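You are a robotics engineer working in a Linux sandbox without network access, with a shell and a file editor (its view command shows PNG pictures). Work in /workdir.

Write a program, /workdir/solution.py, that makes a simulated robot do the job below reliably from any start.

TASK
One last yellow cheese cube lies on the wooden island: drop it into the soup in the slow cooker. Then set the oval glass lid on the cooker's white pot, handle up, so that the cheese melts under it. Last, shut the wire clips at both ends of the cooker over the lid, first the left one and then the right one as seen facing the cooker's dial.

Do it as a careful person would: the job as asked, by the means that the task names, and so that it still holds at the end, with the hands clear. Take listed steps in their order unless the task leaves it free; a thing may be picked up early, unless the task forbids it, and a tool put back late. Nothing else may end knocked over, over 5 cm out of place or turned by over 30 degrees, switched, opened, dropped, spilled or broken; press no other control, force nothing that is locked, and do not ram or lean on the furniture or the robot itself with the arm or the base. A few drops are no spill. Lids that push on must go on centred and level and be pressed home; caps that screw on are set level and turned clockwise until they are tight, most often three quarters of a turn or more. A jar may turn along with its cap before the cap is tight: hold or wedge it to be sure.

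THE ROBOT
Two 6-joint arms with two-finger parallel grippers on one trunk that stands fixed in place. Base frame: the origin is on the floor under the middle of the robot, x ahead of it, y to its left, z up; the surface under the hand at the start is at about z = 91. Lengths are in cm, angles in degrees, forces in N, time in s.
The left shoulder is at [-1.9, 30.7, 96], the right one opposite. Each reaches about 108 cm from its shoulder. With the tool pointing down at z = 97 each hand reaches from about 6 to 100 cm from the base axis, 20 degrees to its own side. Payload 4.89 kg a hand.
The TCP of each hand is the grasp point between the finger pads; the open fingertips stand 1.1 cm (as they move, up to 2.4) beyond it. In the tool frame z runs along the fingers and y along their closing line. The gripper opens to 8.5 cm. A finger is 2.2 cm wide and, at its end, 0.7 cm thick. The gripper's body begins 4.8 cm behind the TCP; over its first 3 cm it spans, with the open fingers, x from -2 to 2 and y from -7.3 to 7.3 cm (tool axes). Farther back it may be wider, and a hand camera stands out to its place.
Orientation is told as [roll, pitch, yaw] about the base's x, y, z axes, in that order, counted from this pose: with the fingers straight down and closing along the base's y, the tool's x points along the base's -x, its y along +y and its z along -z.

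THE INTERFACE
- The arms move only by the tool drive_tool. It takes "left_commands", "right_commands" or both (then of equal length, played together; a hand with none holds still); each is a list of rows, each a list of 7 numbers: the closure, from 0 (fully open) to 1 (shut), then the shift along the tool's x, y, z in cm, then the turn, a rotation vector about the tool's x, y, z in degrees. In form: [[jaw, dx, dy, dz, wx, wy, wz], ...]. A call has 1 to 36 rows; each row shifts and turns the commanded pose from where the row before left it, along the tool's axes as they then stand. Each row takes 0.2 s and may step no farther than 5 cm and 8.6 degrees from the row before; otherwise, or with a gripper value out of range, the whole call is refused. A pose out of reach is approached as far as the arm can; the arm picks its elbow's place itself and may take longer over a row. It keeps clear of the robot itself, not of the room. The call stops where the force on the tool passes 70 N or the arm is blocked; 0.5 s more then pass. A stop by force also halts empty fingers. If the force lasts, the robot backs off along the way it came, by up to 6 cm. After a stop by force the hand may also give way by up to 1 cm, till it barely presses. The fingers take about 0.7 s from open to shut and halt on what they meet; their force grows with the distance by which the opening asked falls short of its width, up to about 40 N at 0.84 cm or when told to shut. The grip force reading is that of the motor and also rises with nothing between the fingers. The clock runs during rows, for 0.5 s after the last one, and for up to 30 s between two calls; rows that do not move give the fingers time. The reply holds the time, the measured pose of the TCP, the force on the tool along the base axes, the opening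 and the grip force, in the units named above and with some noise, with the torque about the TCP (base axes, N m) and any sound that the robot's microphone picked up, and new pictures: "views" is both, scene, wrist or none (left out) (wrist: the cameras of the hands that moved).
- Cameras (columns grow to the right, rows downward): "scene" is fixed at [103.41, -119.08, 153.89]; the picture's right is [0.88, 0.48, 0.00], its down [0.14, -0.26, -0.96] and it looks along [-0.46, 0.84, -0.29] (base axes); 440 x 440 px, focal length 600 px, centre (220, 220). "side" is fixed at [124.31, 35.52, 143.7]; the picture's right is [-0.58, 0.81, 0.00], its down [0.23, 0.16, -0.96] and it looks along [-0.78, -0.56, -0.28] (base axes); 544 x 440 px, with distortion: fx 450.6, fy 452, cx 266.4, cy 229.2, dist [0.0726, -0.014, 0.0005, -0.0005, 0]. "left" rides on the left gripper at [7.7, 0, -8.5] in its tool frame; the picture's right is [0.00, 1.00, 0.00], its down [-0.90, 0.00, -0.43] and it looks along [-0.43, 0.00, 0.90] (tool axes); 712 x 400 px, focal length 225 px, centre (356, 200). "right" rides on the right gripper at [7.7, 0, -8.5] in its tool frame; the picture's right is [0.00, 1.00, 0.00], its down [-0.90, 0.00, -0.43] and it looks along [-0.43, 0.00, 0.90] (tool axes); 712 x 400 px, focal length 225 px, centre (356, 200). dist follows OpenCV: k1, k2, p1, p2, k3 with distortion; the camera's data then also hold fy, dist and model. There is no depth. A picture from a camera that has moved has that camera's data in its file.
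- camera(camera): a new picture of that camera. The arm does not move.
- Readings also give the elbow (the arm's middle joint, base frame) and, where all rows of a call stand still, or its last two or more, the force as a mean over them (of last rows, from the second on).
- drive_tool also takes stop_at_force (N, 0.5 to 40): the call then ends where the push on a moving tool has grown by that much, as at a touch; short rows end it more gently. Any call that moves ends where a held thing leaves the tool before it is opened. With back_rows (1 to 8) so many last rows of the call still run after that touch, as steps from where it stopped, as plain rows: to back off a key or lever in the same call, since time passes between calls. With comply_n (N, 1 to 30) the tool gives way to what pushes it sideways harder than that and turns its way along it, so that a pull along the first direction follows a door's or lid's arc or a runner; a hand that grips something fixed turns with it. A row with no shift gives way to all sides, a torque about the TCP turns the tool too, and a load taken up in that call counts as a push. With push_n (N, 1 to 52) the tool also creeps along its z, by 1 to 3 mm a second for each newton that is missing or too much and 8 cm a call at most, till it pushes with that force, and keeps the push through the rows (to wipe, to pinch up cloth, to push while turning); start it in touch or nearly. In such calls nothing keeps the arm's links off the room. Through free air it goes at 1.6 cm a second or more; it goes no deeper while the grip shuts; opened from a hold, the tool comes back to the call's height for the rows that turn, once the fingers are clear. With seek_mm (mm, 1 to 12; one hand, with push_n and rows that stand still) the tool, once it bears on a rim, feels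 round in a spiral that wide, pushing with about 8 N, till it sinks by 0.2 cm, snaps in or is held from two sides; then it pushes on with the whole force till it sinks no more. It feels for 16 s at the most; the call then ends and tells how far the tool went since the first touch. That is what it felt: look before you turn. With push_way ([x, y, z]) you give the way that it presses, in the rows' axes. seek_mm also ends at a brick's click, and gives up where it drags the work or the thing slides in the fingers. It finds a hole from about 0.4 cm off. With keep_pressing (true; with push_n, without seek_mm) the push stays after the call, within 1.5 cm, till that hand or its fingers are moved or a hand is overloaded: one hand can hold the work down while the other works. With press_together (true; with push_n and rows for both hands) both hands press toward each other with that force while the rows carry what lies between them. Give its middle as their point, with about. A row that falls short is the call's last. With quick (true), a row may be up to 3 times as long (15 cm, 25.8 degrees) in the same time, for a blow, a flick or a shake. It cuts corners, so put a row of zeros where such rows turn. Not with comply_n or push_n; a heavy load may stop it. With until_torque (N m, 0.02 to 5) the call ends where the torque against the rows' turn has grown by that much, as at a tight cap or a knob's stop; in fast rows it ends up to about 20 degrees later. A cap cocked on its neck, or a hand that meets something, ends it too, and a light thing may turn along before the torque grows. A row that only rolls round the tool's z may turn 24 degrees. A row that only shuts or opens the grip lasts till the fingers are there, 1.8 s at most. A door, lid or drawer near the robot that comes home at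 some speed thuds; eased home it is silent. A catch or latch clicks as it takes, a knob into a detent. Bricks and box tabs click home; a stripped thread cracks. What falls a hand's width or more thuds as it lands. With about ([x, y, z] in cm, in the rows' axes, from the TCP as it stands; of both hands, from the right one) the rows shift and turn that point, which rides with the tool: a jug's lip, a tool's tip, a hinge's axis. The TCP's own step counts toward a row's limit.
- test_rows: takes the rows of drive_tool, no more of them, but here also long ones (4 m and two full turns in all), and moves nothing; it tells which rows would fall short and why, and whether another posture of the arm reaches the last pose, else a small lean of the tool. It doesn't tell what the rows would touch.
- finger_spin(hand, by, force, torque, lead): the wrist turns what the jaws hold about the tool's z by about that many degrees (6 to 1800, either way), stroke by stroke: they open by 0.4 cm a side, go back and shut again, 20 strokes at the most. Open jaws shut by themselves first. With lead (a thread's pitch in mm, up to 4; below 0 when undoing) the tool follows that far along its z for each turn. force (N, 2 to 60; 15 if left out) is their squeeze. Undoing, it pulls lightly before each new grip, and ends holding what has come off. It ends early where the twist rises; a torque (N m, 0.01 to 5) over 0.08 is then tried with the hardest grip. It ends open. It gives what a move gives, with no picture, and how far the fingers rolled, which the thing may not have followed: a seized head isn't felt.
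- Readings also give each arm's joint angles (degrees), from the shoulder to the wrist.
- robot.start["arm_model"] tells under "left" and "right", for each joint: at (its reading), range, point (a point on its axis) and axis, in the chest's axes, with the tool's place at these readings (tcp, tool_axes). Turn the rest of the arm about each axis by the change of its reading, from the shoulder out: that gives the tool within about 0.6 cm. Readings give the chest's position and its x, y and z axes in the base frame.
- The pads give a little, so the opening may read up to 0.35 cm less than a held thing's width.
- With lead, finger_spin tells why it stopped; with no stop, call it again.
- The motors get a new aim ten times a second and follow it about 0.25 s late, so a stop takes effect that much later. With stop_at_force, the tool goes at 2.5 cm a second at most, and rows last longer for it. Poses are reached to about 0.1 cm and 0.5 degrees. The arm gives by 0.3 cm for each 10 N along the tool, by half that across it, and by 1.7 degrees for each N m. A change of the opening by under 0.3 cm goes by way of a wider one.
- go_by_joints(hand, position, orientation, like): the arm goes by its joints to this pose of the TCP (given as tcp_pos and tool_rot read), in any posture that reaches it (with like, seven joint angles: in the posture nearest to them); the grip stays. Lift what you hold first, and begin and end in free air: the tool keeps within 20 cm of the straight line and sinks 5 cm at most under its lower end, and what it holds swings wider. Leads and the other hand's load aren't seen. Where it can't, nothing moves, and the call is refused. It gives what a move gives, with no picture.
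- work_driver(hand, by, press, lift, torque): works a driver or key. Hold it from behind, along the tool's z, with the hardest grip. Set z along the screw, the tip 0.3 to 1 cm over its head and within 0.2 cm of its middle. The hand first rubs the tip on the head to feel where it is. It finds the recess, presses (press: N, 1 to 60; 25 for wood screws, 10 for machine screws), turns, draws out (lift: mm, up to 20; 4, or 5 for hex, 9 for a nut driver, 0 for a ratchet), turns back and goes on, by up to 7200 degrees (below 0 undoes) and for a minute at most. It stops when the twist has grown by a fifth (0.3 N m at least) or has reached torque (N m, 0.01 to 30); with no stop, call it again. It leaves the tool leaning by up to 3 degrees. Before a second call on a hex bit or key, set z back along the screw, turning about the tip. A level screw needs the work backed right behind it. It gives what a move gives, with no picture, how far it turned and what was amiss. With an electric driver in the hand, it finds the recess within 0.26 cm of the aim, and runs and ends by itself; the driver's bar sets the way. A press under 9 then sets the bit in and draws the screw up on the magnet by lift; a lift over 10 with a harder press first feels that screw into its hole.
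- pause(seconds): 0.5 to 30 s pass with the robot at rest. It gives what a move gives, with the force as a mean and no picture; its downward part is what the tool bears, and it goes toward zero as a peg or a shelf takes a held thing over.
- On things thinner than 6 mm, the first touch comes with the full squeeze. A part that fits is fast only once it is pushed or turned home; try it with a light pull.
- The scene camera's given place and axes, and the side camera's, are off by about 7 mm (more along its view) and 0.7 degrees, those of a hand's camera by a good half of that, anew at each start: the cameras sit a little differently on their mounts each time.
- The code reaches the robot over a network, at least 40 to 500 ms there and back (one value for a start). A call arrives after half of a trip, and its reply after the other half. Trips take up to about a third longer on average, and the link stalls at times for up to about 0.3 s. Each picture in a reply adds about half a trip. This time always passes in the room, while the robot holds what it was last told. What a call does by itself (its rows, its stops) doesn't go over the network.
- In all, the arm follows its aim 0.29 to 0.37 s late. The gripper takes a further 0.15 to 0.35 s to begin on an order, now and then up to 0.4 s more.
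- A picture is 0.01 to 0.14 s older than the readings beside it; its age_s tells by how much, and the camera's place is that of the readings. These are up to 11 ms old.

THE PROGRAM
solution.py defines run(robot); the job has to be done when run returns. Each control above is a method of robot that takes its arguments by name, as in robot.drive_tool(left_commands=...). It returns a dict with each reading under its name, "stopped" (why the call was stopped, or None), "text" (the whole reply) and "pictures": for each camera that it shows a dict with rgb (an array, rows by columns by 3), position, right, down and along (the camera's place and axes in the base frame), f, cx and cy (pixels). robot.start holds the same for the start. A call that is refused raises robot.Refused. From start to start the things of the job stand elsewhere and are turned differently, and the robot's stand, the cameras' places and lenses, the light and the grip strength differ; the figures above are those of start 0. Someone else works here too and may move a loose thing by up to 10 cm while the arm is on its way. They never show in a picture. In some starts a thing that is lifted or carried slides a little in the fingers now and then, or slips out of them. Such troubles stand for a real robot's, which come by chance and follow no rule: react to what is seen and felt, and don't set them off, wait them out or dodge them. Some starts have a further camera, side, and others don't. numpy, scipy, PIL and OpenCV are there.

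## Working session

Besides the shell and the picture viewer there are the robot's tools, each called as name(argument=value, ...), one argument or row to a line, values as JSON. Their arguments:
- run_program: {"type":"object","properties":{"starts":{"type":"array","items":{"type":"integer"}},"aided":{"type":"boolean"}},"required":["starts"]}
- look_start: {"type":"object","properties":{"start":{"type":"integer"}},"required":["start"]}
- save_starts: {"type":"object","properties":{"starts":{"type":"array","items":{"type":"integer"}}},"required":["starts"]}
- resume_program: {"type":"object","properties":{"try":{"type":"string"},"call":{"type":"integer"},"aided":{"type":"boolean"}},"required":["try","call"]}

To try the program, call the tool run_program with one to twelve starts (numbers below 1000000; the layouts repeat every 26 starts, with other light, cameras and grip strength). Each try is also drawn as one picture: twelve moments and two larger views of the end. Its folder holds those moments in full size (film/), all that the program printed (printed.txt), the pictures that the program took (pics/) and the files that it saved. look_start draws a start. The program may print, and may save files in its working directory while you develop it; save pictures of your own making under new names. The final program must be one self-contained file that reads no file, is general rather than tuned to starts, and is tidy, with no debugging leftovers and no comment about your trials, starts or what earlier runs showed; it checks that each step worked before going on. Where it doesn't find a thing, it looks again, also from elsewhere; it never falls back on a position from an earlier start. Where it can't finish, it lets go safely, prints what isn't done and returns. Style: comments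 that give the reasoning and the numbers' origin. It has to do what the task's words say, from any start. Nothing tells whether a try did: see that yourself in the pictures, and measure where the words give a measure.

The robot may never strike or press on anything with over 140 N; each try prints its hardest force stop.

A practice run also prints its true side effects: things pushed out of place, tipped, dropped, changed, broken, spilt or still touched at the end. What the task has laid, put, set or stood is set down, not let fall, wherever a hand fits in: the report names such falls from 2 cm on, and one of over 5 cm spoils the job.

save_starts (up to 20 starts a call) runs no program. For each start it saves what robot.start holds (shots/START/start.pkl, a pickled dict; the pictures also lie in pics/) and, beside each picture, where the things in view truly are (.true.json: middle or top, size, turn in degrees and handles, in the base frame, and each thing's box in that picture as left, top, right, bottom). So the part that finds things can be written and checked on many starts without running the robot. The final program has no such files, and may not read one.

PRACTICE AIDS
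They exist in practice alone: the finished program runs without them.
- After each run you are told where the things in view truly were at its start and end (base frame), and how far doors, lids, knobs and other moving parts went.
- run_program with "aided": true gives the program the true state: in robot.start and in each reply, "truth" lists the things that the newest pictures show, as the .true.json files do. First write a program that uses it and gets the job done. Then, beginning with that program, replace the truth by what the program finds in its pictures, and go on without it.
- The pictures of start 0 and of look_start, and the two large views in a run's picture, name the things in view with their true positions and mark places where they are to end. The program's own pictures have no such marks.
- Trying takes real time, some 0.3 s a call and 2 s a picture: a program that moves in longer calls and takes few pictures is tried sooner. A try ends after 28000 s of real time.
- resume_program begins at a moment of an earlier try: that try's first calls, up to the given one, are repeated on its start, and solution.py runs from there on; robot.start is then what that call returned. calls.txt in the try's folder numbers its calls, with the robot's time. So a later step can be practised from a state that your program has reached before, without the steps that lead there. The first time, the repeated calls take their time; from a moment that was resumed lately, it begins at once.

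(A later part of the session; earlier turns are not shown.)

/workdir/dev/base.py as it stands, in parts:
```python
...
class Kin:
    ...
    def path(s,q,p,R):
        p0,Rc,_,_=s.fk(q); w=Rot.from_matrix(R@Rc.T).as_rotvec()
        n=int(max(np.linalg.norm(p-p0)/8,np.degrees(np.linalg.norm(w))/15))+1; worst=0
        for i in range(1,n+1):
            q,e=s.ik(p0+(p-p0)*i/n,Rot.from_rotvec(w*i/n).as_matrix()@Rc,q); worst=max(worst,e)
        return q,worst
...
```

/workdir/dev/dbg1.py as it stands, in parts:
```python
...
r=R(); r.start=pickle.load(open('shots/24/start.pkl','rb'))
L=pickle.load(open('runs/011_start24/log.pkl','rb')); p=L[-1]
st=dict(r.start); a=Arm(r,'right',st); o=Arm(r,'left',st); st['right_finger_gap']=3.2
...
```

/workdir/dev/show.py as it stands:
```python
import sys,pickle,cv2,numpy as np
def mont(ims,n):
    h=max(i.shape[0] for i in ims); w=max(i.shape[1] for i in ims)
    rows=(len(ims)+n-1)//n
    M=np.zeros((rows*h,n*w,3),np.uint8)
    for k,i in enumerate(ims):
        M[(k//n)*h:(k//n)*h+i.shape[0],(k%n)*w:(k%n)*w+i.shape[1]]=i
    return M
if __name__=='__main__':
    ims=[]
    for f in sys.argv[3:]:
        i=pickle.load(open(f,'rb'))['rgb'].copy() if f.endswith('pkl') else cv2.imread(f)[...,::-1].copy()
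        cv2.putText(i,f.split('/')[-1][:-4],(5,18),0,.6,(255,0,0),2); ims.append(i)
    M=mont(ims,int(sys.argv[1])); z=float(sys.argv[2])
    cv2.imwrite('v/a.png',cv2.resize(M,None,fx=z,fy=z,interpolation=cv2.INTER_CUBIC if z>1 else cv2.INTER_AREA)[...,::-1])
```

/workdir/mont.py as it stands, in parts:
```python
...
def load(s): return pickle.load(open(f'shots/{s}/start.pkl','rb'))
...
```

run_program(
  starts=[2,6,13,24,33,41],
  aided=true,
)

```text
start 2: the program ran to its end; ended at 145 s after 91 calls; force stops 0; side effects: none; picture: runs/012_start2/film.png
truly, at the start (base frame, cm): cheese cube middle [45.6, -13.0, 91.8], turned -106.0 degrees; stoneware crock middle [70.0, -10.0, 105.5], turned -104.0 degrees; glass lid middle [31.3, 3.0, 94.8], turned 0.0 degrees; crock rim top [70.0, -10.0, 111.8], turned -104.0 degrees; left lid clip middle [74.8, 11.6, 111.1], turned to 16.0 degrees (shut 90.0, open 16.0); right lid clip middle [63.7, -31.2, 111.1], turned to 16.0 degrees (shut 90.0, open 16.0); carrot piece middle [60.5, -16.8, 109.6], turned -104.0 degrees; beef crumble middle [61.7, -17.4, 109.6], turned -104.0 degrees; potato chunk middle [60.3, -12.3, 109.3], turned -104.0 degrees; beef crumble middle [60.3, -10.7, 109.6], turned -104.0 degrees; beef crumble middle [61.4, -5.5, 109.4], turned -104.0 degrees; beef crumble middle [62.8, -18.2, 109.9], turned -104.0 degrees; melting cheese piece middle [60.3, -7.2, 109.3], turned -104.0 degrees; potato chunk middle [65.1, -1.5, 109.5], turned -104.0 degrees; beef crumble middle [63.8, -19.8, 109.9], turned -104.0 degrees; celery piece middle [61.4, -7.1, 109.4], turned -104.0 degrees
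truly, at the end (base frame, cm): cheese cube middle [74.1, -7.2, 100.1], turned 63.0 degrees; stoneware crock middle [70.0, -10.0, 105.5], turned -104.0 degrees; glass lid middle [70.0, -10.1, 115.5], turned -104.0 degrees; crock rim top [70.0, -10.0, 111.8], turned -104.0 degrees; left lid clip middle [74.1, 8.4, 113.8], turned to 90.0 degrees (shut 90.0, open 16.0); right lid clip middle [64.5, -28.1, 113.8], turned to 90.0 degrees (shut 90.0, open 16.0)
truly, parts that move: left lid clip turns from 90 (shut) to 16 (open) degrees: 16 at the start, 16 to 90 on the way, 90 at the end; right lid clip turns from 90 (shut) to 16 (open) degrees: 16 at the start, 16 to 90 on the way, 90 at the end; heat dial turns from 0 (shut) to 180 (open) degrees: 60 at the start, 60 to 60 on the way, 60 at the end
 r lift  F [-0.2 -0.7 -8.3] M [0. 0. 0.] gap 1.46 
lid-pot [ -3.35 -40.72  -8.1 ] yaw 0.0 tilt 1 foot [99.7, 107.6] pot [ 70. -10.]
 73.3 r over err [ 0.23  0.01 -0.02] 0.1 F [-0.3  0.3 -7.6] M [-0.01  0.    0.  ] gap 1.46 
lid-pot [-0.07  0.29  5.8 ] yaw -104.0 tilt 0 foot [113.7, 121.5] pot [ 70. -10.]
view observe 1.59 3.4 [ 65.   8. 139.] [ 0.23 -0.6  -0.77]
 84.1 r set (0, 0, 0) err [-0.07 -0.01  0.34] 0.2 F [ 0.  -0.6 -7. ] M [-0.04 -0.17 -0.11] gap 1.46 stopped in r..hand): the force on the tool change
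   dF [-1.1  1.2  1.7] dM [-0.31  0.16 -0.12] z 0.35
    lid-pot [0.1  0.02 3.7 ] yaw -104.0 tilt 0 foot [111.8, 119.3] pot [ 70. -10.]
 87.7 r open  F [-0.4 -0.1 -0.4] M [-0.03 -0.01  0.02] gap 3.2 
lid-pot [0.1  0.02 3.7 ] yaw -104.0 tilt 0 foot [111.8, 119.3] pot [ 70. -10.]
 95.5 r travel m-0.0 n17 err [ 0.05 -0.1   0.2 ] 0.4 F [-0.2  0.4 -0.3] M [-0.03 -0.02 -0.03] gap 3.2 
101.8 l travel m2.3 n18 err [-0.07  0.06  0.03] 0.2 F [-0.6 -0.3  0.4] M [ 0.04  0.   -0.06] gap 0.02 
103.8 l under err [ 0.18 -0.06  0.06] 0.2 F [0.8 0.3 0.8] M [0.02 0.   0.01] gap 0.02 
106.7 l arc err [-0.05 -0.04  0.01] 0.3 F [ 0.2 -0.2 -0.1] M [-0.01  0.06  0.01] gap 0.02 heard: click
108.4 l push err [ 0.01  0.24 -0.18] 0.3 F [ 1.1  0.6 -0.3] M [ 0.   -0.03  0.01] gap 0.02 stopped in r..nd): the force on the tool changed 
left 90.0 lid-pot [0.1  0.02 3.7 ] yaw -104.0 tilt 0 foot [111.8, 119.3] pot [ 70. -10.]
view clipviewleft 0.39 1.9 [ 62.   6. 124.] [ 0.71 -0.11 -0.7 ]
view potendleft 0.76 5.5 [ 50. -10. 138.] [ 0.58 -0.06 -0.81]
120.5 l travel m3.5 n18 err [-0.01 -0.18  0.13] 0.2 F [0.9 0.  0.5] M [ 0.03 -0.01  0.01] gap 0.02 
125.4 r travel m3.2 n14 err [-0.02  0.06  0.11] 0.3 F [ 0.3 -0.7  0.4] M [-0.01 -0.01  0.01] gap 0.02 
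127.5 r under err [-0.05 -0.06 -0.05] 0.2 F [-0.6 -0.7  0.5] M [-0.02  0.01  0.  ] gap 0.02 
130.5 r arc err [ 0.02 -0.01 -0.01] 0.6 F [0.4 0.  0.3] M [0.   0.01 0.01] gap 0.02 heard: click
132.0 r push err [-0.02 -0.25 -0.23] 0.2 F [ 0.3 -0.8 -0.4] M [ 0.01 -0.01 -0.01] gap 0.02 stopped in r..and): the force on the tool changed
right 90.0 lid-pot [0.1  0.02 3.7 ] yaw -104.0 tilt 0 foot [111.8, 119.3] pot [ 70. -10.]
view clipviewright 0.43 2.3 [ 57. -18. 124.] [ 0.61 -0.37 -0.7 ]
view potendright 0.94 5.5 [ 51.   2. 136.] [ 0.58 -0.31 -0.75]
141.2 l travel m3.5 n3 err [-0.03  0.01  0.  ] 0.2 F [ 0.1 -0.6  0.1] M [0.01 0.01 0.  ] gap 0.02 
145.4 r travel m3.5 n17 err [ 0.14 -0.09  0.26] 0.3 F [ 0.1  0.  -0.2] M [-0.01 -0.03  0.  ] gap 0.02

start 6: the program ran to its end; ended at 161 s after 93 calls; force stops 0; side effects: none; picture: runs/012_start6/film.png
truly, at the start (base frame, cm): cheese cube middle [71.3, -13.8, 91.8], turned -101.0 degrees; stoneware crock middle [95.0, -5.0, 105.5], turned -104.0 degrees; glass lid middle [57.0, 12.0, 94.8], turned -90.0 degrees; crock rim top [95.0, -5.0, 111.8], turned -104.0 degrees; left lid clip middle [99.8, 16.6, 111.1], turned to 16.0 degrees (shut 90.0, open 16.0); right lid clip middle [88.7, -26.2, 111.1], turned to 16.0 degrees (shut 90.0, open 16.0)
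truly, at the end (base frame, cm): cheese cube middle [99.3, -1.1, 100.1], turned 56.0 degrees; stoneware crock middle [95.0, -5.0, 105.5], turned -104.0 degrees; glass lid middle [95.1, -5.1, 115.5], turned -103.0 degrees; crock rim top [95.0, -5.0, 111.8], turned -104.0 degrees; left lid clip middle [99.1, 13.4, 113.8], turned to 90.0 degrees (shut 90.0, open 16.0); right lid clip middle [89.5, -23.1, 113.8], turned to 90.0 degrees (shut 90.0, open 16.0)
truly, parts that move: left lid clip turns from 90 (shut) to 16 (open) degrees: 16 at the start, 16 to 90 on the way, 90 at the end; right lid clip turns from 90 (shut) to 16 (open) degrees: 16 at the start, 16 to 90 on the way, 90 at the end; heat dial turns from 0 (shut) to 180 (open) degrees: 60 at the start, 60 to 60 on the way, 60 at the end
6] gap 1.5 
 71.4 r lift  F [ 0.7 -0.1 -8.2] M [-0.03  0.11  0.  ] gap 1.5 
lid-pot [ -7.45 -40.81  -8.  ] yaw -89.0 tilt 0 foot [100.0, 107.6] pot [95. -5.]
 77.7 r over err [ 0.05 -0.13 -0.07] 0.2 F [-1.4  0.1 -7.8] M [-0.02  0.05  0.  ] gap 1.5 
lid-pot [0.07 0.12 6.2 ] yaw -103.0 tilt 0 foot [114.2, 121.7] pot [95. -5.]
view observe 2.01 3.6 [ 84.  18. 132.] [ 0.37 -0.71 -0.61]
 92.2 r set (0, 0, 0) err [-0.01 -0.06 -0.12] 0.3 F [ 0.4 -1.1 -6.2] M [ 0.12 -0.15  0.14] gap 1.5 stopped in r..hand): the force on the tool change
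   dF [-1.8 -1.6  0.6] dM [ 0.15 -0.04  0.14] z -0.08
    lid-pot [0.  0.  3.7] yaw -103.0 tilt 0 foot [111.7, 119.3] pot [95. -5.]
 95.4 r open  F [-0.3  0.6  0.4] M [ 0.   -0.02 -0.03] gap 3.2 
lid-pot [0.07 0.12 3.7 ] yaw -103.0 tilt 0 foot [111.8, 119.3] pot [95. -5.]
103.9 r travel m3.6 n21 err [0.36 0.1  0.06] 0.2 F [-0.2 -0.5  0.1] M [-0.01  0.01 -0.02] gap 3.2 
113.5 l travel m2.8 n34 err [ 0.03  0.   -0.03] 0.3 F [0.1 0.4 0.2] M [0.02 0.02 0.  ] gap 0.02 
115.5 l under err [0.02 0.15 0.  ] 0.4 F [-0.4  0.2  0.5] M [0.   0.02 0.01] gap 0.02 
118.5 l arc err [ 0.09 -0.21  0.08] 0.5 F [ 0.2  0.4 -0.1] M [-0.01 -0.03 -0.03] gap 0.02 heard: click
120.1 l push err [ 0.14  0.18 -0.14] 0.3 F [-0.6  1.2  0. ] M [ 0.02 -0.03 -0.01] gap 0.02 stopped in r..nd): the force on the tool changed 
left 90.0 lid-pot [0.07 0.12 3.7 ] yaw -103.0 tilt 0 foot [111.8, 119.3] pot [95. -5.]
view clipviewleft 0.39 1.8 [ 87.  11. 124.] [ 0.71 -0.11 -0.7 ]
view potendleft 0.92 4.6 [ 72.  -2. 136.] [ 0.64 -0.13 -0.75]
133.3 l travel m3.6 n23 err [-0.27  0.27 -0.32] 0.2 F [-0.5  0.4  0.4] M [ 0.01 -0.01 -0.02] gap 0.02 
139.5 r travel m3.2 n19 err [-0.15 -0.04 -0.01] 0.1 F [0.2 0.1 0. ] M [-0.04  0.01  0.01] gap 0.0 
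141.5 r under err [ 0.11 -0.01 -0.03] 0.1 F [ 0.8 -0.1 -0.3] M [ 0.01  0.04 -0.03] gap 0.0 
144.5 r arc err [-0.04  0.13  0.05] 0.0 F [-0.4 -0.6  0. ] M [-0.01  0.    0.  ] gap 0.0 heard: click
145.9 r push err [-0.07 -0.23 -0.18] 0.1 F [-0.2 -1.8 -0.2] M [-0.02  0.01 -0.02] gap 0.0 stopped in r..and): the force on the tool changed
right 90.0 lid-pot [0.07 0.12 3.7 ] yaw -103.0 tilt 0 foot [111.8, 119.3] pot [95. -5.]
view clipviewright 0.43 2.3 [ 82. -13. 124.] [ 0.61 -0.37 -0.7 ]
view potendright 1.16 2.8 [ 73.  -0. 136.] [ 0.65 -0.1  -0.75]
156.0 l travel m3.2 n3 err [ 0.04 -0.04 -0.05] 0.2 F [ 0.5 -0.6  0. ] M [0.   0.   0.02] gap 0.02 
160.8 r travel m3.0 n20 err [ 0.41 -0.19  0.13] 0.3 F [ 0.9 -0.5  0.8] M [ 0.    0.01 -0.03] gap 0.0

start 13: the program ran to its end; ended at 174 s after 88 calls; force stops 0; side effects: none; picture: runs/012_start13/film.png
truly, at the start (base frame, cm): cheese cube middle [45.9, -41.7, 91.8], turned -14.0 degrees; stoneware crock middle [90.0, -30.0, 105.5], turned -104.0 degrees; glass lid middle [47.9, -19.8, 94.8], turned 0.0 degrees; crock rim top [90.0, -30.0, 111.8], turned -104.0 degrees; left lid clip middle [94.8, -8.4, 111.1], turned to 16.0 degrees (shut 90.0, open 16.0); right lid clip middle [83.7, -51.2, 111.1], turned to 16.0 degrees (shut 90.0, open 16.0)
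truly, at the end (base frame, cm): cheese cube middle [94.3, -27.2, 100.1], turned 62.0 degrees; stoneware crock middle [90.0, -30.0, 105.5], turned -104.0 degrees; glass lid middle [90.2, -29.9, 115.5], turned -104.0 degrees; crock rim top [90.0, -30.0, 111.8], turned -104.0 degrees; left lid clip middle [94.1, -11.6, 113.8], turned to 90.0 degrees (shut 90.0, open 16.0); right lid clip middle [84.5, -48.1, 113.8], turned to 90.0 degrees (shut 90.0, open 16.0)
truly, parts that move: left lid clip turns from 90 (shut) to 16 (open) degrees: 16 at the start, 16 to 90 on the way, 90 at the end; right lid clip turns from 90 (shut) to 16 (open) degrees: 16 at the start, 16 to 90 on the way, 90 at the end; heat dial turns from 0 (shut) to 180 (open) degrees: 60 at the start, 60 to 60 on the way, 60 at the end
 M [-0.03  0.    0.  ] gap 1.46 
lid-pot [  0.43 -43.49  -8.2 ] yaw 0.0 tilt 0 foot [99.7, 107.5] pot [ 90. -30.]
 81.0 r over err [ 0.29  0.08 -0.13] 0.3 F [-0.2  1.1 -7.4] M [0.03 0.01 0.01] gap 1.48 
lid-pot [-0.12  0.49  5.6 ] yaw -103.0 tilt 1 foot [113.3, 121.4] pot [ 90. -30.]
view observe 2.14 3.8 [ 79.  -7. 131.] [ 0.37 -0.71 -0.61]
 94.8 r set (0, 0, 0) err [-0.03  0.11  0.39] 0.5 F [-1.1  0.6 -6.5] M [-0.02  0.09 -0.04] gap 1.48 stopped in r..hand): the force on the tool change
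   dF [ 1.2 -1.4  1.7] dM [-0.17 -0.14  0.1 ] z 0.4
    lid-pot [-0.05  0.19  3.7 ] yaw -103.0 tilt 0 foot [111.8, 119.3] pot [ 90. -30.]
 99.1 r open  F [ 0.2 -0.2  0.4] M [ 0.01 -0.02  0.  ] gap 3.22 
lid-pot [-0.15  0.17  3.7 ] yaw -104.0 tilt 0 foot [111.8, 119.3] pot [ 90. -30.]
109.0 r travel m0.6 n19 err [ 0.01 -0.08  0.24] 0.4 F [-0.8 -0.4 -0.1] M [-0.01  0.01  0.  ] gap 3.22 
119.1 l travel m2.8 n34 err [-0.    0.01  0.04] 0.2 F [ 0.6  0.  -0.4] M [ 0.   -0.01 -0.01] gap 0.02 
121.7 l under err [-0.22  0.01 -0.13] 0.4 F [-0.6 -0.1 -0.8] M [-0.03 -0.03  0.02] gap 0.02 
125.0 l arc err [ 0.17 -0.07 -0.14] 0.2 F [-1.1 -0.8  0.2] M [ 0.   -0.01  0.01] gap 0.02 heard: click
126.9 l push err [ 0.21  0.17 -0.23] 0.2 F [ 0.4  1.8 -0.4] M [ 0.03  0.   -0.01] gap 0.02 stopped in r..nd): the force on the tool changed 
left 90.0 lid-pot [-0.05  0.19  3.7 ] yaw -104.0 tilt 0 foot [111.8, 119.3] pot [ 90. -30.]
view clipviewleft 0.53 2.0 [ 80. -11. 120.] [ 0.76 -0.17 -0.63]
view potendleft 1.32 5.6 [ 64. -22. 130.] [ 0.76 -0.24 -0.61]
143.6 l travel m3.5 n26 err [-0.01  0.12 -0.25] 0.2 F [ 0.3  0.8 -0.4] M [-0.02  0.    0.  ] gap 0.02 
149.8 r travel m3.2 n18 err [-0.16  0.18 -0.07] 0.3 F [ 0.  -0.6  0.5] M [ 0.04  0.01 -0.03] gap 0.01 
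152.5 r under err [ 0.14 -0.09 -0.04] 0.2 F [ 0.   0.  -0.1] M [0.04 0.01 0.01] gap 0.01 
155.7 r arc err [ 0.12 -0.11  0.03] 0.2 F [-0.8 -1.   0.2] M [0.03 0.   0.04] gap 0.01 heard: click
157.6 r push err [-0.03 -0.24 -0.12] 0.4 F [-0.7 -1.1  0.2] M [0.   0.01 0.01] gap 0.01 stopped in r..and): the force on the tool changed
right 90.0 lid-pot [-0.15  0.17  3.7 ] yaw -104.0 tilt 0 foot [111.8, 119.3] pot [ 90. -30.]
view clipviewright 0.43 2.2 [ 77. -38. 124.] [ 0.61 -0.37 -0.7 ]
view potendright 0.94 6.4 [ 71. -18. 136.] [ 0.58 -0.31 -0.75]
169.3 l travel m3.5 n3 err [ 0.04 -0.01 -0.05] 0.1 F [-0.4  0.   0.7] M [-0.01 -0.01 -0.01] gap 0.02 
173.7 r travel m3.5 n17 err [-0.09 -0.13  0.22] 0.2 F [-0.3 -0.3  0.6] M [ 0.02 -0.02 -0.02] gap 0.01

start 24: the program ran to its end; ended at 167 s after 93 calls; force stops 0; side effects: none; picture: runs/012_start24/film.png
truly, at the start (base frame, cm): cheese cube middle [36.2, -54.4, 91.8], turned 27.0 degrees; stoneware crock middle [80.0, -30.0, 105.5], turned -104.0 degrees; glass lid middle [42.0, -13.0, 94.8], turned -90.0 degrees; crock rim top [80.0, -30.0, 111.8], turned -104.0 degrees; left lid clip middle [84.8, -8.4, 111.1], turned to 16.0 degrees (shut 90.0, open 16.0); right lid clip middle [73.7, -51.2, 111.1], turned to 16.0 degrees (shut 90.0, open 16.0); potato chunk middle [70.3, -32.3, 109.3], turned -104.0 degrees; beef crumble middle [71.7, -37.4, 109.6], turned -104.0 degrees; beef crumble middle [70.3, -30.7, 109.6], turned -104.0 degrees; beef crumble middle [72.8, -38.2, 109.9], turned -104.0 degrees; melting cheese piece middle [70.3, -27.2, 109.3], turned -104.0 degrees; beef crumble middle [73.8, -39.8, 109.9], turned -104.0 degrees; beef crumble middle [72.2, -29.8, 109.8], turned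 -104.0 degrees; potato chunk middle [72.7, -32.8, 109.3], turned -104.0 degrees; potato chunk middle [71.1, -30.9, 107.2], turned -104.0 degrees; potato chunk middle [73.6, -35.8, 109.4], turned -104.0 degrees
truly, at the end (base frame, cm): cheese cube middle [83.6, -27.1, 100.1], turned 64.0 degrees; stoneware crock middle [80.0, -30.0, 105.5], turned -104.0 degrees; glass lid middle [80.2, -30.0, 115.5], turned -104.0 degrees; crock rim top [80.0, -30.0, 111.8], turned -104.0 degrees; left lid clip middle [84.0, -11.6, 113.8], turned to 90.0 degrees (shut 90.0, open 16.0); right lid clip middle [74.5, -48.1, 113.8], turned to 90.0 degrees (shut 90.0, open 16.0)
truly, parts that move: left lid clip turns from 90 (shut) to 16 (open) degrees: 16 at the start, 16 to 90 on the way, 90 at the end; right lid clip turns from 90 (shut) to 16 (open) degrees: 16 at the start, 16 to 90 on the way, 90 at the end; heat dial turns from 0 (shut) to 180 (open) degrees: 60 at the start, 60 to 60 on the way, 60 at the end
ft  F [ 0.6  0.3 -8.6] M [ 0.01  0.02 -0.01] gap 1.43 
lid-pot [ -7.25 -41.18  -8.1 ] yaw -90.0 tilt 0 foot [99.8, 107.5] pot [ 80. -30.]
 77.7 r over err [ 0.33 -0.02 -0.02] 0.4 F [ 0.1  0.1 -8.7] M [-0.02 -0.03  0.02] gap 1.43 
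lid-pot [0.   0.41 5.6 ] yaw -103.0 tilt 0 foot [113.5, 121.3] pot [ 80. -30.]
view observe 1.96 3.8 [ 72.  -6. 133.] [ 0.3  -0.72 -0.63]
 92.4 r set (0, 0, 0) err [0.05 0.08 0.45] 0.2 F [-0.5  0.6 -7.1] M [-0.01 -0.07  0.  ] gap 1.43 stopped in r..hand): the force on the tool change
   dF [ 0.8 -0.3 -0.3] dM [0.02 0.03 0.01] z 0.47
    lid-pot [-0.05  0.19  3.7 ] yaw -104.0 tilt 0 foot [111.7, 119.3] pot [ 80. -30.]
 96.0 r open  F [0.6 0.2 0.3] M [ 0.01 -0.01 -0.01] gap 3.19 
lid-pot [-0.05  0.19  3.7 ] yaw -104.0 tilt 0 foot [111.8, 119.3] pot [ 80. -30.]
104.8 r travel m-1.1 n17 err [-0.01  0.01 -0.11] 0.2 F [ 0.9  0.1 -0.5] M [ 0.04 -0.02  0.03] gap 3.19 
113.7 l travel m2.8 n30 err [-0.12 -0.05 -0.1 ] 0.1 F [-0.5 -0.8  0. ] M [-0.01 -0.01  0.03] gap 0.0 
116.0 l under err [0.05 0.09 0.19] 0.3 F [-0.2  0.3  0.3] M [ 0.02  0.02 -0.02] gap 0.0 
119.1 l arc err [ 0.05 -0.01 -0.06] 0.5 F [0.1 0.2 0. ] M [ 0.   -0.02  0.01] gap 0.0 heard: click
120.8 l push err [ 0.07  0.2  -0.16] 0.6 F [ 0.6  1.9 -0.4] M [ 0.    0.02 -0.05] gap 0.0 stopped in r..nd): the force on the tool changed 
left 90.0 lid-pot [-0.05  0.19  3.7 ] yaw -104.0 tilt 0 foot [111.8, 119.3] pot [ 80. -30.]
view clipviewleft 0.39 2.1 [ 72. -14. 124.] [ 0.71 -0.11 -0.7 ]
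view potendleft 1.29 3.5 [ 61. -18. 136.] [ 0.58 -0.31 -0.75]
139.8 l travel m3.5 n22 err [ 0.37  0.31 -0.17] 0.3 F [-0.1  0.1  0.2] M [ 0.01 -0.01 -0.02] gap 0.0 
145.3 r travel m3.2 n16 err [ 0.22 -0.12  0.07] 0.1 F [ 0.   0.4 -0.7] M [0.02 0.02 0.02] gap 0.0 
147.6 r under err [-0.23  0.06 -0.12] 0.1 F [0.3 0.2 0.1] M [ 0.01  0.   -0.02] gap 0.0 
150.7 r arc err [-0.11  0.03  0.12] 0.1 F [ 0.7  0.2 -0.4] M [0.01 0.06 0.  ] gap 0.0 heard: click
152.4 r push err [ 0.01 -0.27 -0.12] 0.1 F [ 0.1 -1.2  0.3] M [ 0.01 -0.01  0.04] gap 0.0 stopped in r..and): the force on the tool changed
right 90.0 lid-pot [-0.05  0.19  3.7 ] yaw -104.0 tilt 0 foot [111.8, 119.3] pot [ 80. -30.]
view clipviewright 0.43 2.3 [ 67. -38. 124.] [ 0.61 -0.37 -0.7 ]
view potendright 0.77 6.4 [ 65. -18. 138.] [ 0.49 -0.33 -0.81]
163.0 l travel m3.6 n3 err [-0.01  0.01  0.06] 0.4 F [ 0.   0.1 -0.7] M [ 0.02 -0.01  0.03] gap 0.0 
166.8 r travel m3.5 n15 err [-0.36  0.16  0.13] 0.3 F [-0.3  0.7  0.3] M [ 0.01 -0.02 -0.03] gap 0.0

start 33: the program ran to its end; ended at 144 s after 88 calls; force stops 0; side effects: none; picture: runs/012_start33/film.png
truly, at the start (base frame, cm): cheese cube middle [36.0, -19.2, 91.8], turned -87.0 degrees; stoneware crock middle [80.0, 0.0, 105.5], turned -104.0 degrees; glass lid middle [37.9, 7.8, 94.8], turned -85.0 degrees; crock rim top [80.0, 0.0, 111.8], turned -104.0 degrees; left lid clip middle [84.8, 21.6, 111.1], turned to 16.0 degrees (shut 90.0, open 16.0); right lid clip middle [73.7, -21.2, 111.1], turned to 16.0 degrees (shut 90.0, open 16.0); beef crumble middle [70.3, -5.6, 109.3], turned -104.0 degrees; beef crumble middle [71.7, -7.4, 109.6], turned -104.0 degrees; beef crumble middle [70.3, -0.7, 109.6], turned -104.0 degrees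; beef crumble middle [72.8, -8.2, 109.9], turned -104.0 degrees; beef crumble middle [73.8, -9.8, 109.9], turned -104.0 degrees; potato chunk middle [72.7, -2.8, 109.3], turned -104.0 degrees; beef crumble middle [72.2, 0.2, 109.8], turned -104.0 degrees; potato chunk middle [73.6, -5.8, 109.4], turned -104.0 degrees; potato chunk middle [73.3, -4.2, 107.3], turned -104.0 degrees; carrot piece middle [75.4, -8.2, 109.6], turned -104.0 degrees
truly, at the end (base frame, cm): cheese cube middle [84.4, 2.5, 100.1], turned 65.0 degrees; stoneware crock middle [80.0, 0.0, 105.5], turned -104.0 degrees; glass lid middle [80.1, 0.0, 115.5], turned -103.0 degrees; crock rim top [80.0, 0.0, 111.8], turned -104.0 degrees; left lid clip middle [84.1, 18.4, 113.8], turned to 90.0 degrees (shut 90.0, open 16.0); right lid clip middle [74.5, -18.1, 113.8], turned to 90.0 degrees (shut 90.0, open 16.0)
truly, parts that move: left lid clip turns from 90 (shut) to 16 (open) degrees: 16 at the start, 16 to 90 on the way, 90 at the end; right lid clip turns from 90 (shut) to 16 (open) degrees: 16 at the start, 16 to 90 on the way, 90 at the end; heat dial turns from 0 (shut) to 180 (open) degrees: 60 at the start, 60 to 60 on the way, 60 at the end
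lift  F [-0.6  0.2 -9.1] M [ 0.01 -0.01  0.02] gap 1.44 
lid-pot [  2.52 -42.76  -8.2 ] yaw -85.0 tilt 0 foot [99.9, 107.4] pot [80.  0.]
 68.9 l over err [-0.02  0.24  0.26] 0.5 F [ 0.3 -0.4 -8.8] M [ 0.02  0.01 -0.01] gap 1.47 
lid-pot [-0.24  0.15  6.1 ] yaw -103.0 tilt 0 foot [114.0, 121.7] pot [80.  0.]
view observe 1.65 2.3 [ 72. -15. 141.] [ 0.3   0.52 -0.8 ]
 79.8 l set (0, 0, 0) err [-0.12 -0.    0.3 ] 0.4 F [-1.7 -0.9 -6.2] M [-0.09 -0.21 -0.01] gap 1.47 stopped in r..and): the force on the tool changed
   dF [ 0.5 -0.6  1.8] dM [-0.06 -0.28  0.  ] z 0.31
    lid-pot [-0.02  0.1   3.7 ] yaw -103.0 tilt 0 foot [111.8, 119.3] pot [80.  0.]
 82.7 l open  F [0.  0.1 0.4] M [-0.01 -0.01 -0.02] gap 3.2 
lid-pot [-0.02  0.1   3.7 ] yaw -103.0 tilt 0 foot [111.8, 119.3] pot [80.  0.]
 90.4 r travel m2.2 n17 err [-0.11 -0.04 -0.02] 0.0 F [-0.3  1.2  0.2] M [ 0.   -0.03  0.02] gap 8.54 
 98.2 l travel m1.2 n27 err [ 0.06  0.04 -0.03] 0.4 F [ 0.4 -0.3 -0.1] M [-0.01 -0.02  0.  ] gap 0.0 
100.2 l under err [0.05 0.06 0.05] 0.1 F [ 1.1 -0.1  0.7] M [-0.01 -0.01  0.  ] gap 0.0 
103.2 l arc err [-0.04 -0.08 -0.06] 0.2 F [ 1.1 -0.2 -0.1] M [-0.01  0.01  0.  ] gap 0.0 heard: click
104.8 l push err [ 0.03  0.21 -0.19] 0.3 F [-0.1  1.2  0.1] M [-0.04  0.   -0.01] gap 0.0 stopped in r..nd): the force on the tool changed 
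left 90.0 lid-pot [-0.02  0.1   3.7 ] yaw -103.0 tilt 0 foot [111.8, 119.3] pot [80.  0.]
view clipviewleft 0.39 1.9 [ 72.  16. 124.] [ 0.71 -0.11 -0.7 ]
view potendleft 0.76 7.1 [ 60.   0. 138.] [ 0.58 -0.06 -0.81]
116.6 l travel m3.5 n17 err [ 0.15  0.07 -0.18] 0.5 F [0.8 0.6 0.3] M [-0.03 -0.02  0.  ] gap 0.0 
122.6 r travel m3.2 n17 err [ 0.08 -0.05 -0.1 ] 0.1 F [0.6 0.6 0. ] M [ 0.    0.   -0.07] gap 0.0 
124.6 r under err [-0.02  0.16  0.15] 0.2 F [-0.3  0.4  0.7] M [ 0.01  0.   -0.02] gap 0.0 
127.6 r arc err [-0.11 -0.03 -0.07] 0.4 F [-0.6  0.9  0. ] M [-0.02 -0.04 -0.01] gap 0.0 heard: click
129.2 r push err [-0.11 -0.22 -0.24] 0.3 F [-0.4 -1.4  0.9] M [-0.04  0.01  0.  ] gap 0.0 stopped in r..and): the force on the tool changed
right 90.0 lid-pot [-0.02  0.1   3.7 ] yaw -103.0 tilt 0 foot [111.8, 119.3] pot [80.  0.]
view clipviewright 0.43 2.3 [ 67.  -8. 124.] [ 0.61 -0.37 -0.7 ]
view potendright 1.16 6.5 [ 58.   5. 136.] [ 0.65 -0.1  -0.75]
138.9 l travel m3.5 n3 err [0.04 0.03 0.04] 0.5 F [ 0.  -0.2 -0.8] M [-0.01  0.01  0.01] gap 0.0 
143.7 r travel m3.6 n20 err [-0.11  0.04 -0.09] 0.2 F [ 0.8 -0.1  0.2] M [-0.03  0.    0.  ] gap 0.0

start 41: the program ran to its end; ended at 158 s after 92 calls; force stops 0; side effects: none; picture: runs/012_start41/film.png
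truly, at the start (base frame, cm): cheese cube middle [51.8, -7.8, 91.8], turned 80.0 degrees; stoneware crock middle [80.0, 0.0, 105.5], turned -104.0 degrees; glass lid middle [41.1, 16.4, 94.8], turned 74.0 degrees; crock rim top [80.0, 0.0, 111.8], turned -104.0 degrees; left lid clip middle [84.8, 21.6, 111.1], turned to 16.0 degrees (shut 90.0, open 16.0); right lid clip middle [73.7, -21.2, 111.1], turned to 16.0 degrees (shut 90.0, open 16.0); potato chunk middle [70.3, -2.3, 109.3], turned -104.0 degrees; beef crumble middle [70.3, -0.7, 109.6], turned -104.0 degrees; beef crumble middle [72.8, -8.2, 109.9], turned -104.0 degrees; beef crumble middle [71.4, 4.5, 109.4], turned -104.0 degrees; beef crumble middle [73.8, -9.8, 109.9], turned -104.0 degrees; beef crumble middle [72.2, 0.2, 109.8], turned -104.0 degrees; potato chunk middle [72.7, -2.8, 109.3], turned -104.0 degrees; potato chunk middle [73.6, -5.8, 109.4], turned -104.0 degrees; potato chunk middle [73.3, 4.8, 109.7], turned -104.0 degrees; carrot piece middle [75.4, -8.2, 109.6], turned -104.0 degrees
truly, at the end (base frame, cm): cheese cube middle [83.9, 2.3, 100.1], turned 65.0 degrees; stoneware crock middle [80.0, 0.0, 105.5], turned -104.0 degrees; glass lid middle [80.2, 0.1, 115.5], turned -104.0 degrees; crock rim top [80.0, 0.0, 111.8], turned -104.0 degrees; left lid clip middle [84.1, 18.4, 113.8], turned to 90.0 degrees (shut 90.0, open 16.0); right lid clip middle [74.5, -18.1, 113.8], turned to 90.0 degrees (shut 90.0, open 16.0)
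truly, parts that move: left lid clip turns from 90 (shut) to 16 (open) degrees: 16 at the start, 16 to 90 on the way, 90 at the end; right lid clip turns from 90 (shut) to 16 (open) degrees: 16 at the start, 16 to 90 on the way, 90 at the end; heat dial turns from 0 (shut) to 180 (open) degrees: 60 at the start, 60 to 60 on the way, 60 at the end
9.8 l lift  F [-0.4  0.2 -7.7] M [-0.01 -0.05  0.01] gap 1.45 
lid-pot [ -6.62 -41.64  -8.1 ] yaw 74.0 tilt 1 foot [99.8, 107.7] pot [80.  0.]
 79.3 l over err [-0.03 -0.08  0.06] 0.1 F [-0.1  0.6 -8.9] M [-0.02 -0.01 -0.02] gap 1.45 
lid-pot [0.1  0.02 6.2 ] yaw -104.0 tilt 1 foot [114.1, 121.9] pot [80.  0.]
view observe 1.64 2.4 [ 71. -15. 141.] [ 0.3   0.52 -0.8 ]
 92.4 l set (0, 0, 0) err [ 0.08 -0.05 -0.02] 0.4 F [-1.5  0.  -6.5] M [ 0.07 -0.09 -0.07] gap 1.42 stopped in r..and): the force on the tool changed
   dF [-2.8  1.6  2.8] dM [-0.26  0.09 -0.17] z -0.01
    lid-pot [-0.15  0.17  3.7 ] yaw -104.0 tilt 0 foot [111.8, 119.3] pot [80.  0.]
 95.9 l open  F [ 0.3 -0.5  0.4] M [-0.02 -0.04 -0.01] gap 3.2 
lid-pot [-0.15  0.17  3.7 ] yaw -104.0 tilt 0 foot [111.8, 119.3] pot [80.  0.]
104.5 r travel m2.4 n17 err [-0.2  -0.06 -0.03] 0.2 F [-0.5 -0.4 -0.8] M [ 0.   -0.01  0.  ] gap 8.51 
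109.1 l travel m1.4 n10 err [-0.33 -0.16  0.03] 0.4 F [-0.6  0.5 -0.2] M [0.03 0.03 0.  ] gap 0.01 
111.3 l under err [0.11 0.15 0.11] 0.1 F [ 0.   0.1 -0.4] M [-0.05 -0.01  0.01] gap 0.01 
114.4 l arc err [-0.03  0.04 -0.21] 0.1 F [-0.3 -0.6  0.3] M [-0.01 -0.03 -0.01] gap 0.01 heard: click
116.2 l push err [ 0.08  0.2  -0.31] 0.1 F [-0.1  1.9 -0.1] M [ 0.01 -0.02  0.01] gap 0.01 stopped in r..nd): the force on the tool changed 
left 90.0 lid-pot [-0.15  0.17  3.7 ] yaw -104.0 tilt 0 foot [111.8, 119.3] pot [80.  0.]
view clipviewleft 0.39 1.8 [ 72.  16. 124.] [ 0.71 -0.11 -0.7 ]
view potendleft 0.76 7.1 [ 60.   0. 138.] [ 0.58 -0.06 -0.81]
129.3 l travel m3.6 n17 err [0.13 0.06 0.34] 0.3 F [ 0.2 -0.5  0.8] M [ 0.01  0.04 -0.01] gap 0.01 
135.6 r travel m3.2 n17 err [-0.07 -0.02 -0.23] 0.1 F [-0.1  0.  -0.4] M [ 0.04  0.01 -0.03] gap 0.0 
137.9 r under err [ 0.02 -0.1   0.23] 0.2 F [0.5 0.4 1.1] M [ 0.   -0.01  0.02] gap 0.0 
141.0 r arc err [-0.06  0.08 -0.05] 0.2 F [0.7 0.3 0.2] M [-0.03  0.04  0.01] gap 0.0 heard: click
142.6 r push err [-0.06 -0.26 -0.23] 0.1 F [ 0.  -1.5 -0.4] M [-0.03 -0.01  0.02] gap 0.0 stopped in r..and): the force on the tool changed
right 90.0 lid-pot [-0.15  0.17  3.7 ] yaw -104.0 tilt 0 foot [111.8, 119.3] pot [80.  0.]
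view clipviewright 0.43 2.3 [ 67.  -8. 124.] [ 0.61 -0.37 -0.7 ]
view potendright 1.16 6.5 [ 58.   5. 136.] [ 0.65 -0.1  -0.75]
153.3 l travel m3.6 n3 err [0.08 0.05 0.01] 0.3 F [ 0.2 -0.4 -0.1] M [-0.01  0.01  0.01] gap 0.01 
158.3 r travel m3.6 n20 err [0.47 0.13 0.27] 0.4 F [ 0.1 -0.4 -0.2] M [0.   0.03 0.  ] gap 0.0
```

```bash
cd /workdir && cat > dev/showtag.py <<'EOF'
import sys,pickle,cv2,numpy as np,glob
sys.path.insert(0,'dev')
from show import mont
# usage: showtag.py out ncols zoom crop(x0,x1,y0,y1) run:tag ...
out,n,z,crop=sys.argv[1],int(sys.argv[2]),float(sys.argv[3]),[int(v) for v in sys.argv[4].split(',')]
ims=[]
for a in sys.argv[5:]:
    r,t=a.split(':'); 
    for d in sorted(glob.glob('runs/'+r)):
        L=pickle.load(open(d+'/log.pkl','rb'))
        for tt in t.split(','):
          for p in [p for p in L if p['tag']==tt][-2 if tt in('survey','potview','start') else -1:]:
            i=cv2.resize(p['rgb'][crop[2]:crop[3],crop[0]:crop[1]],None,fx=z,fy=z,interpolation=cv2.INTER_CUBIC); cv2.putText(i,f"{d[5:]} {p['tag']} {p['hand']}",(5,20),0,.6,(255,0,0),2); ims.append(i)
cv2.imwrite(f'v/{out}.png',mont(ims,n)[...,::-1])
EOF
python3 dev/showtag.py a 3 1.7 206,506,0,270 '012_start2:observe,obset,oblidon' '012_start6:observe,obset,oblidon' '012_start33:observe,obset,oblidon'; python3 dev/showtag.py b 3 1.7 206,506,0,270 '012_start2:potview,potendright' '012_start13:clipviewleft,clipviewright,potendleft' '012_start41:survey,potendleft'
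```

```text
(no output)
```

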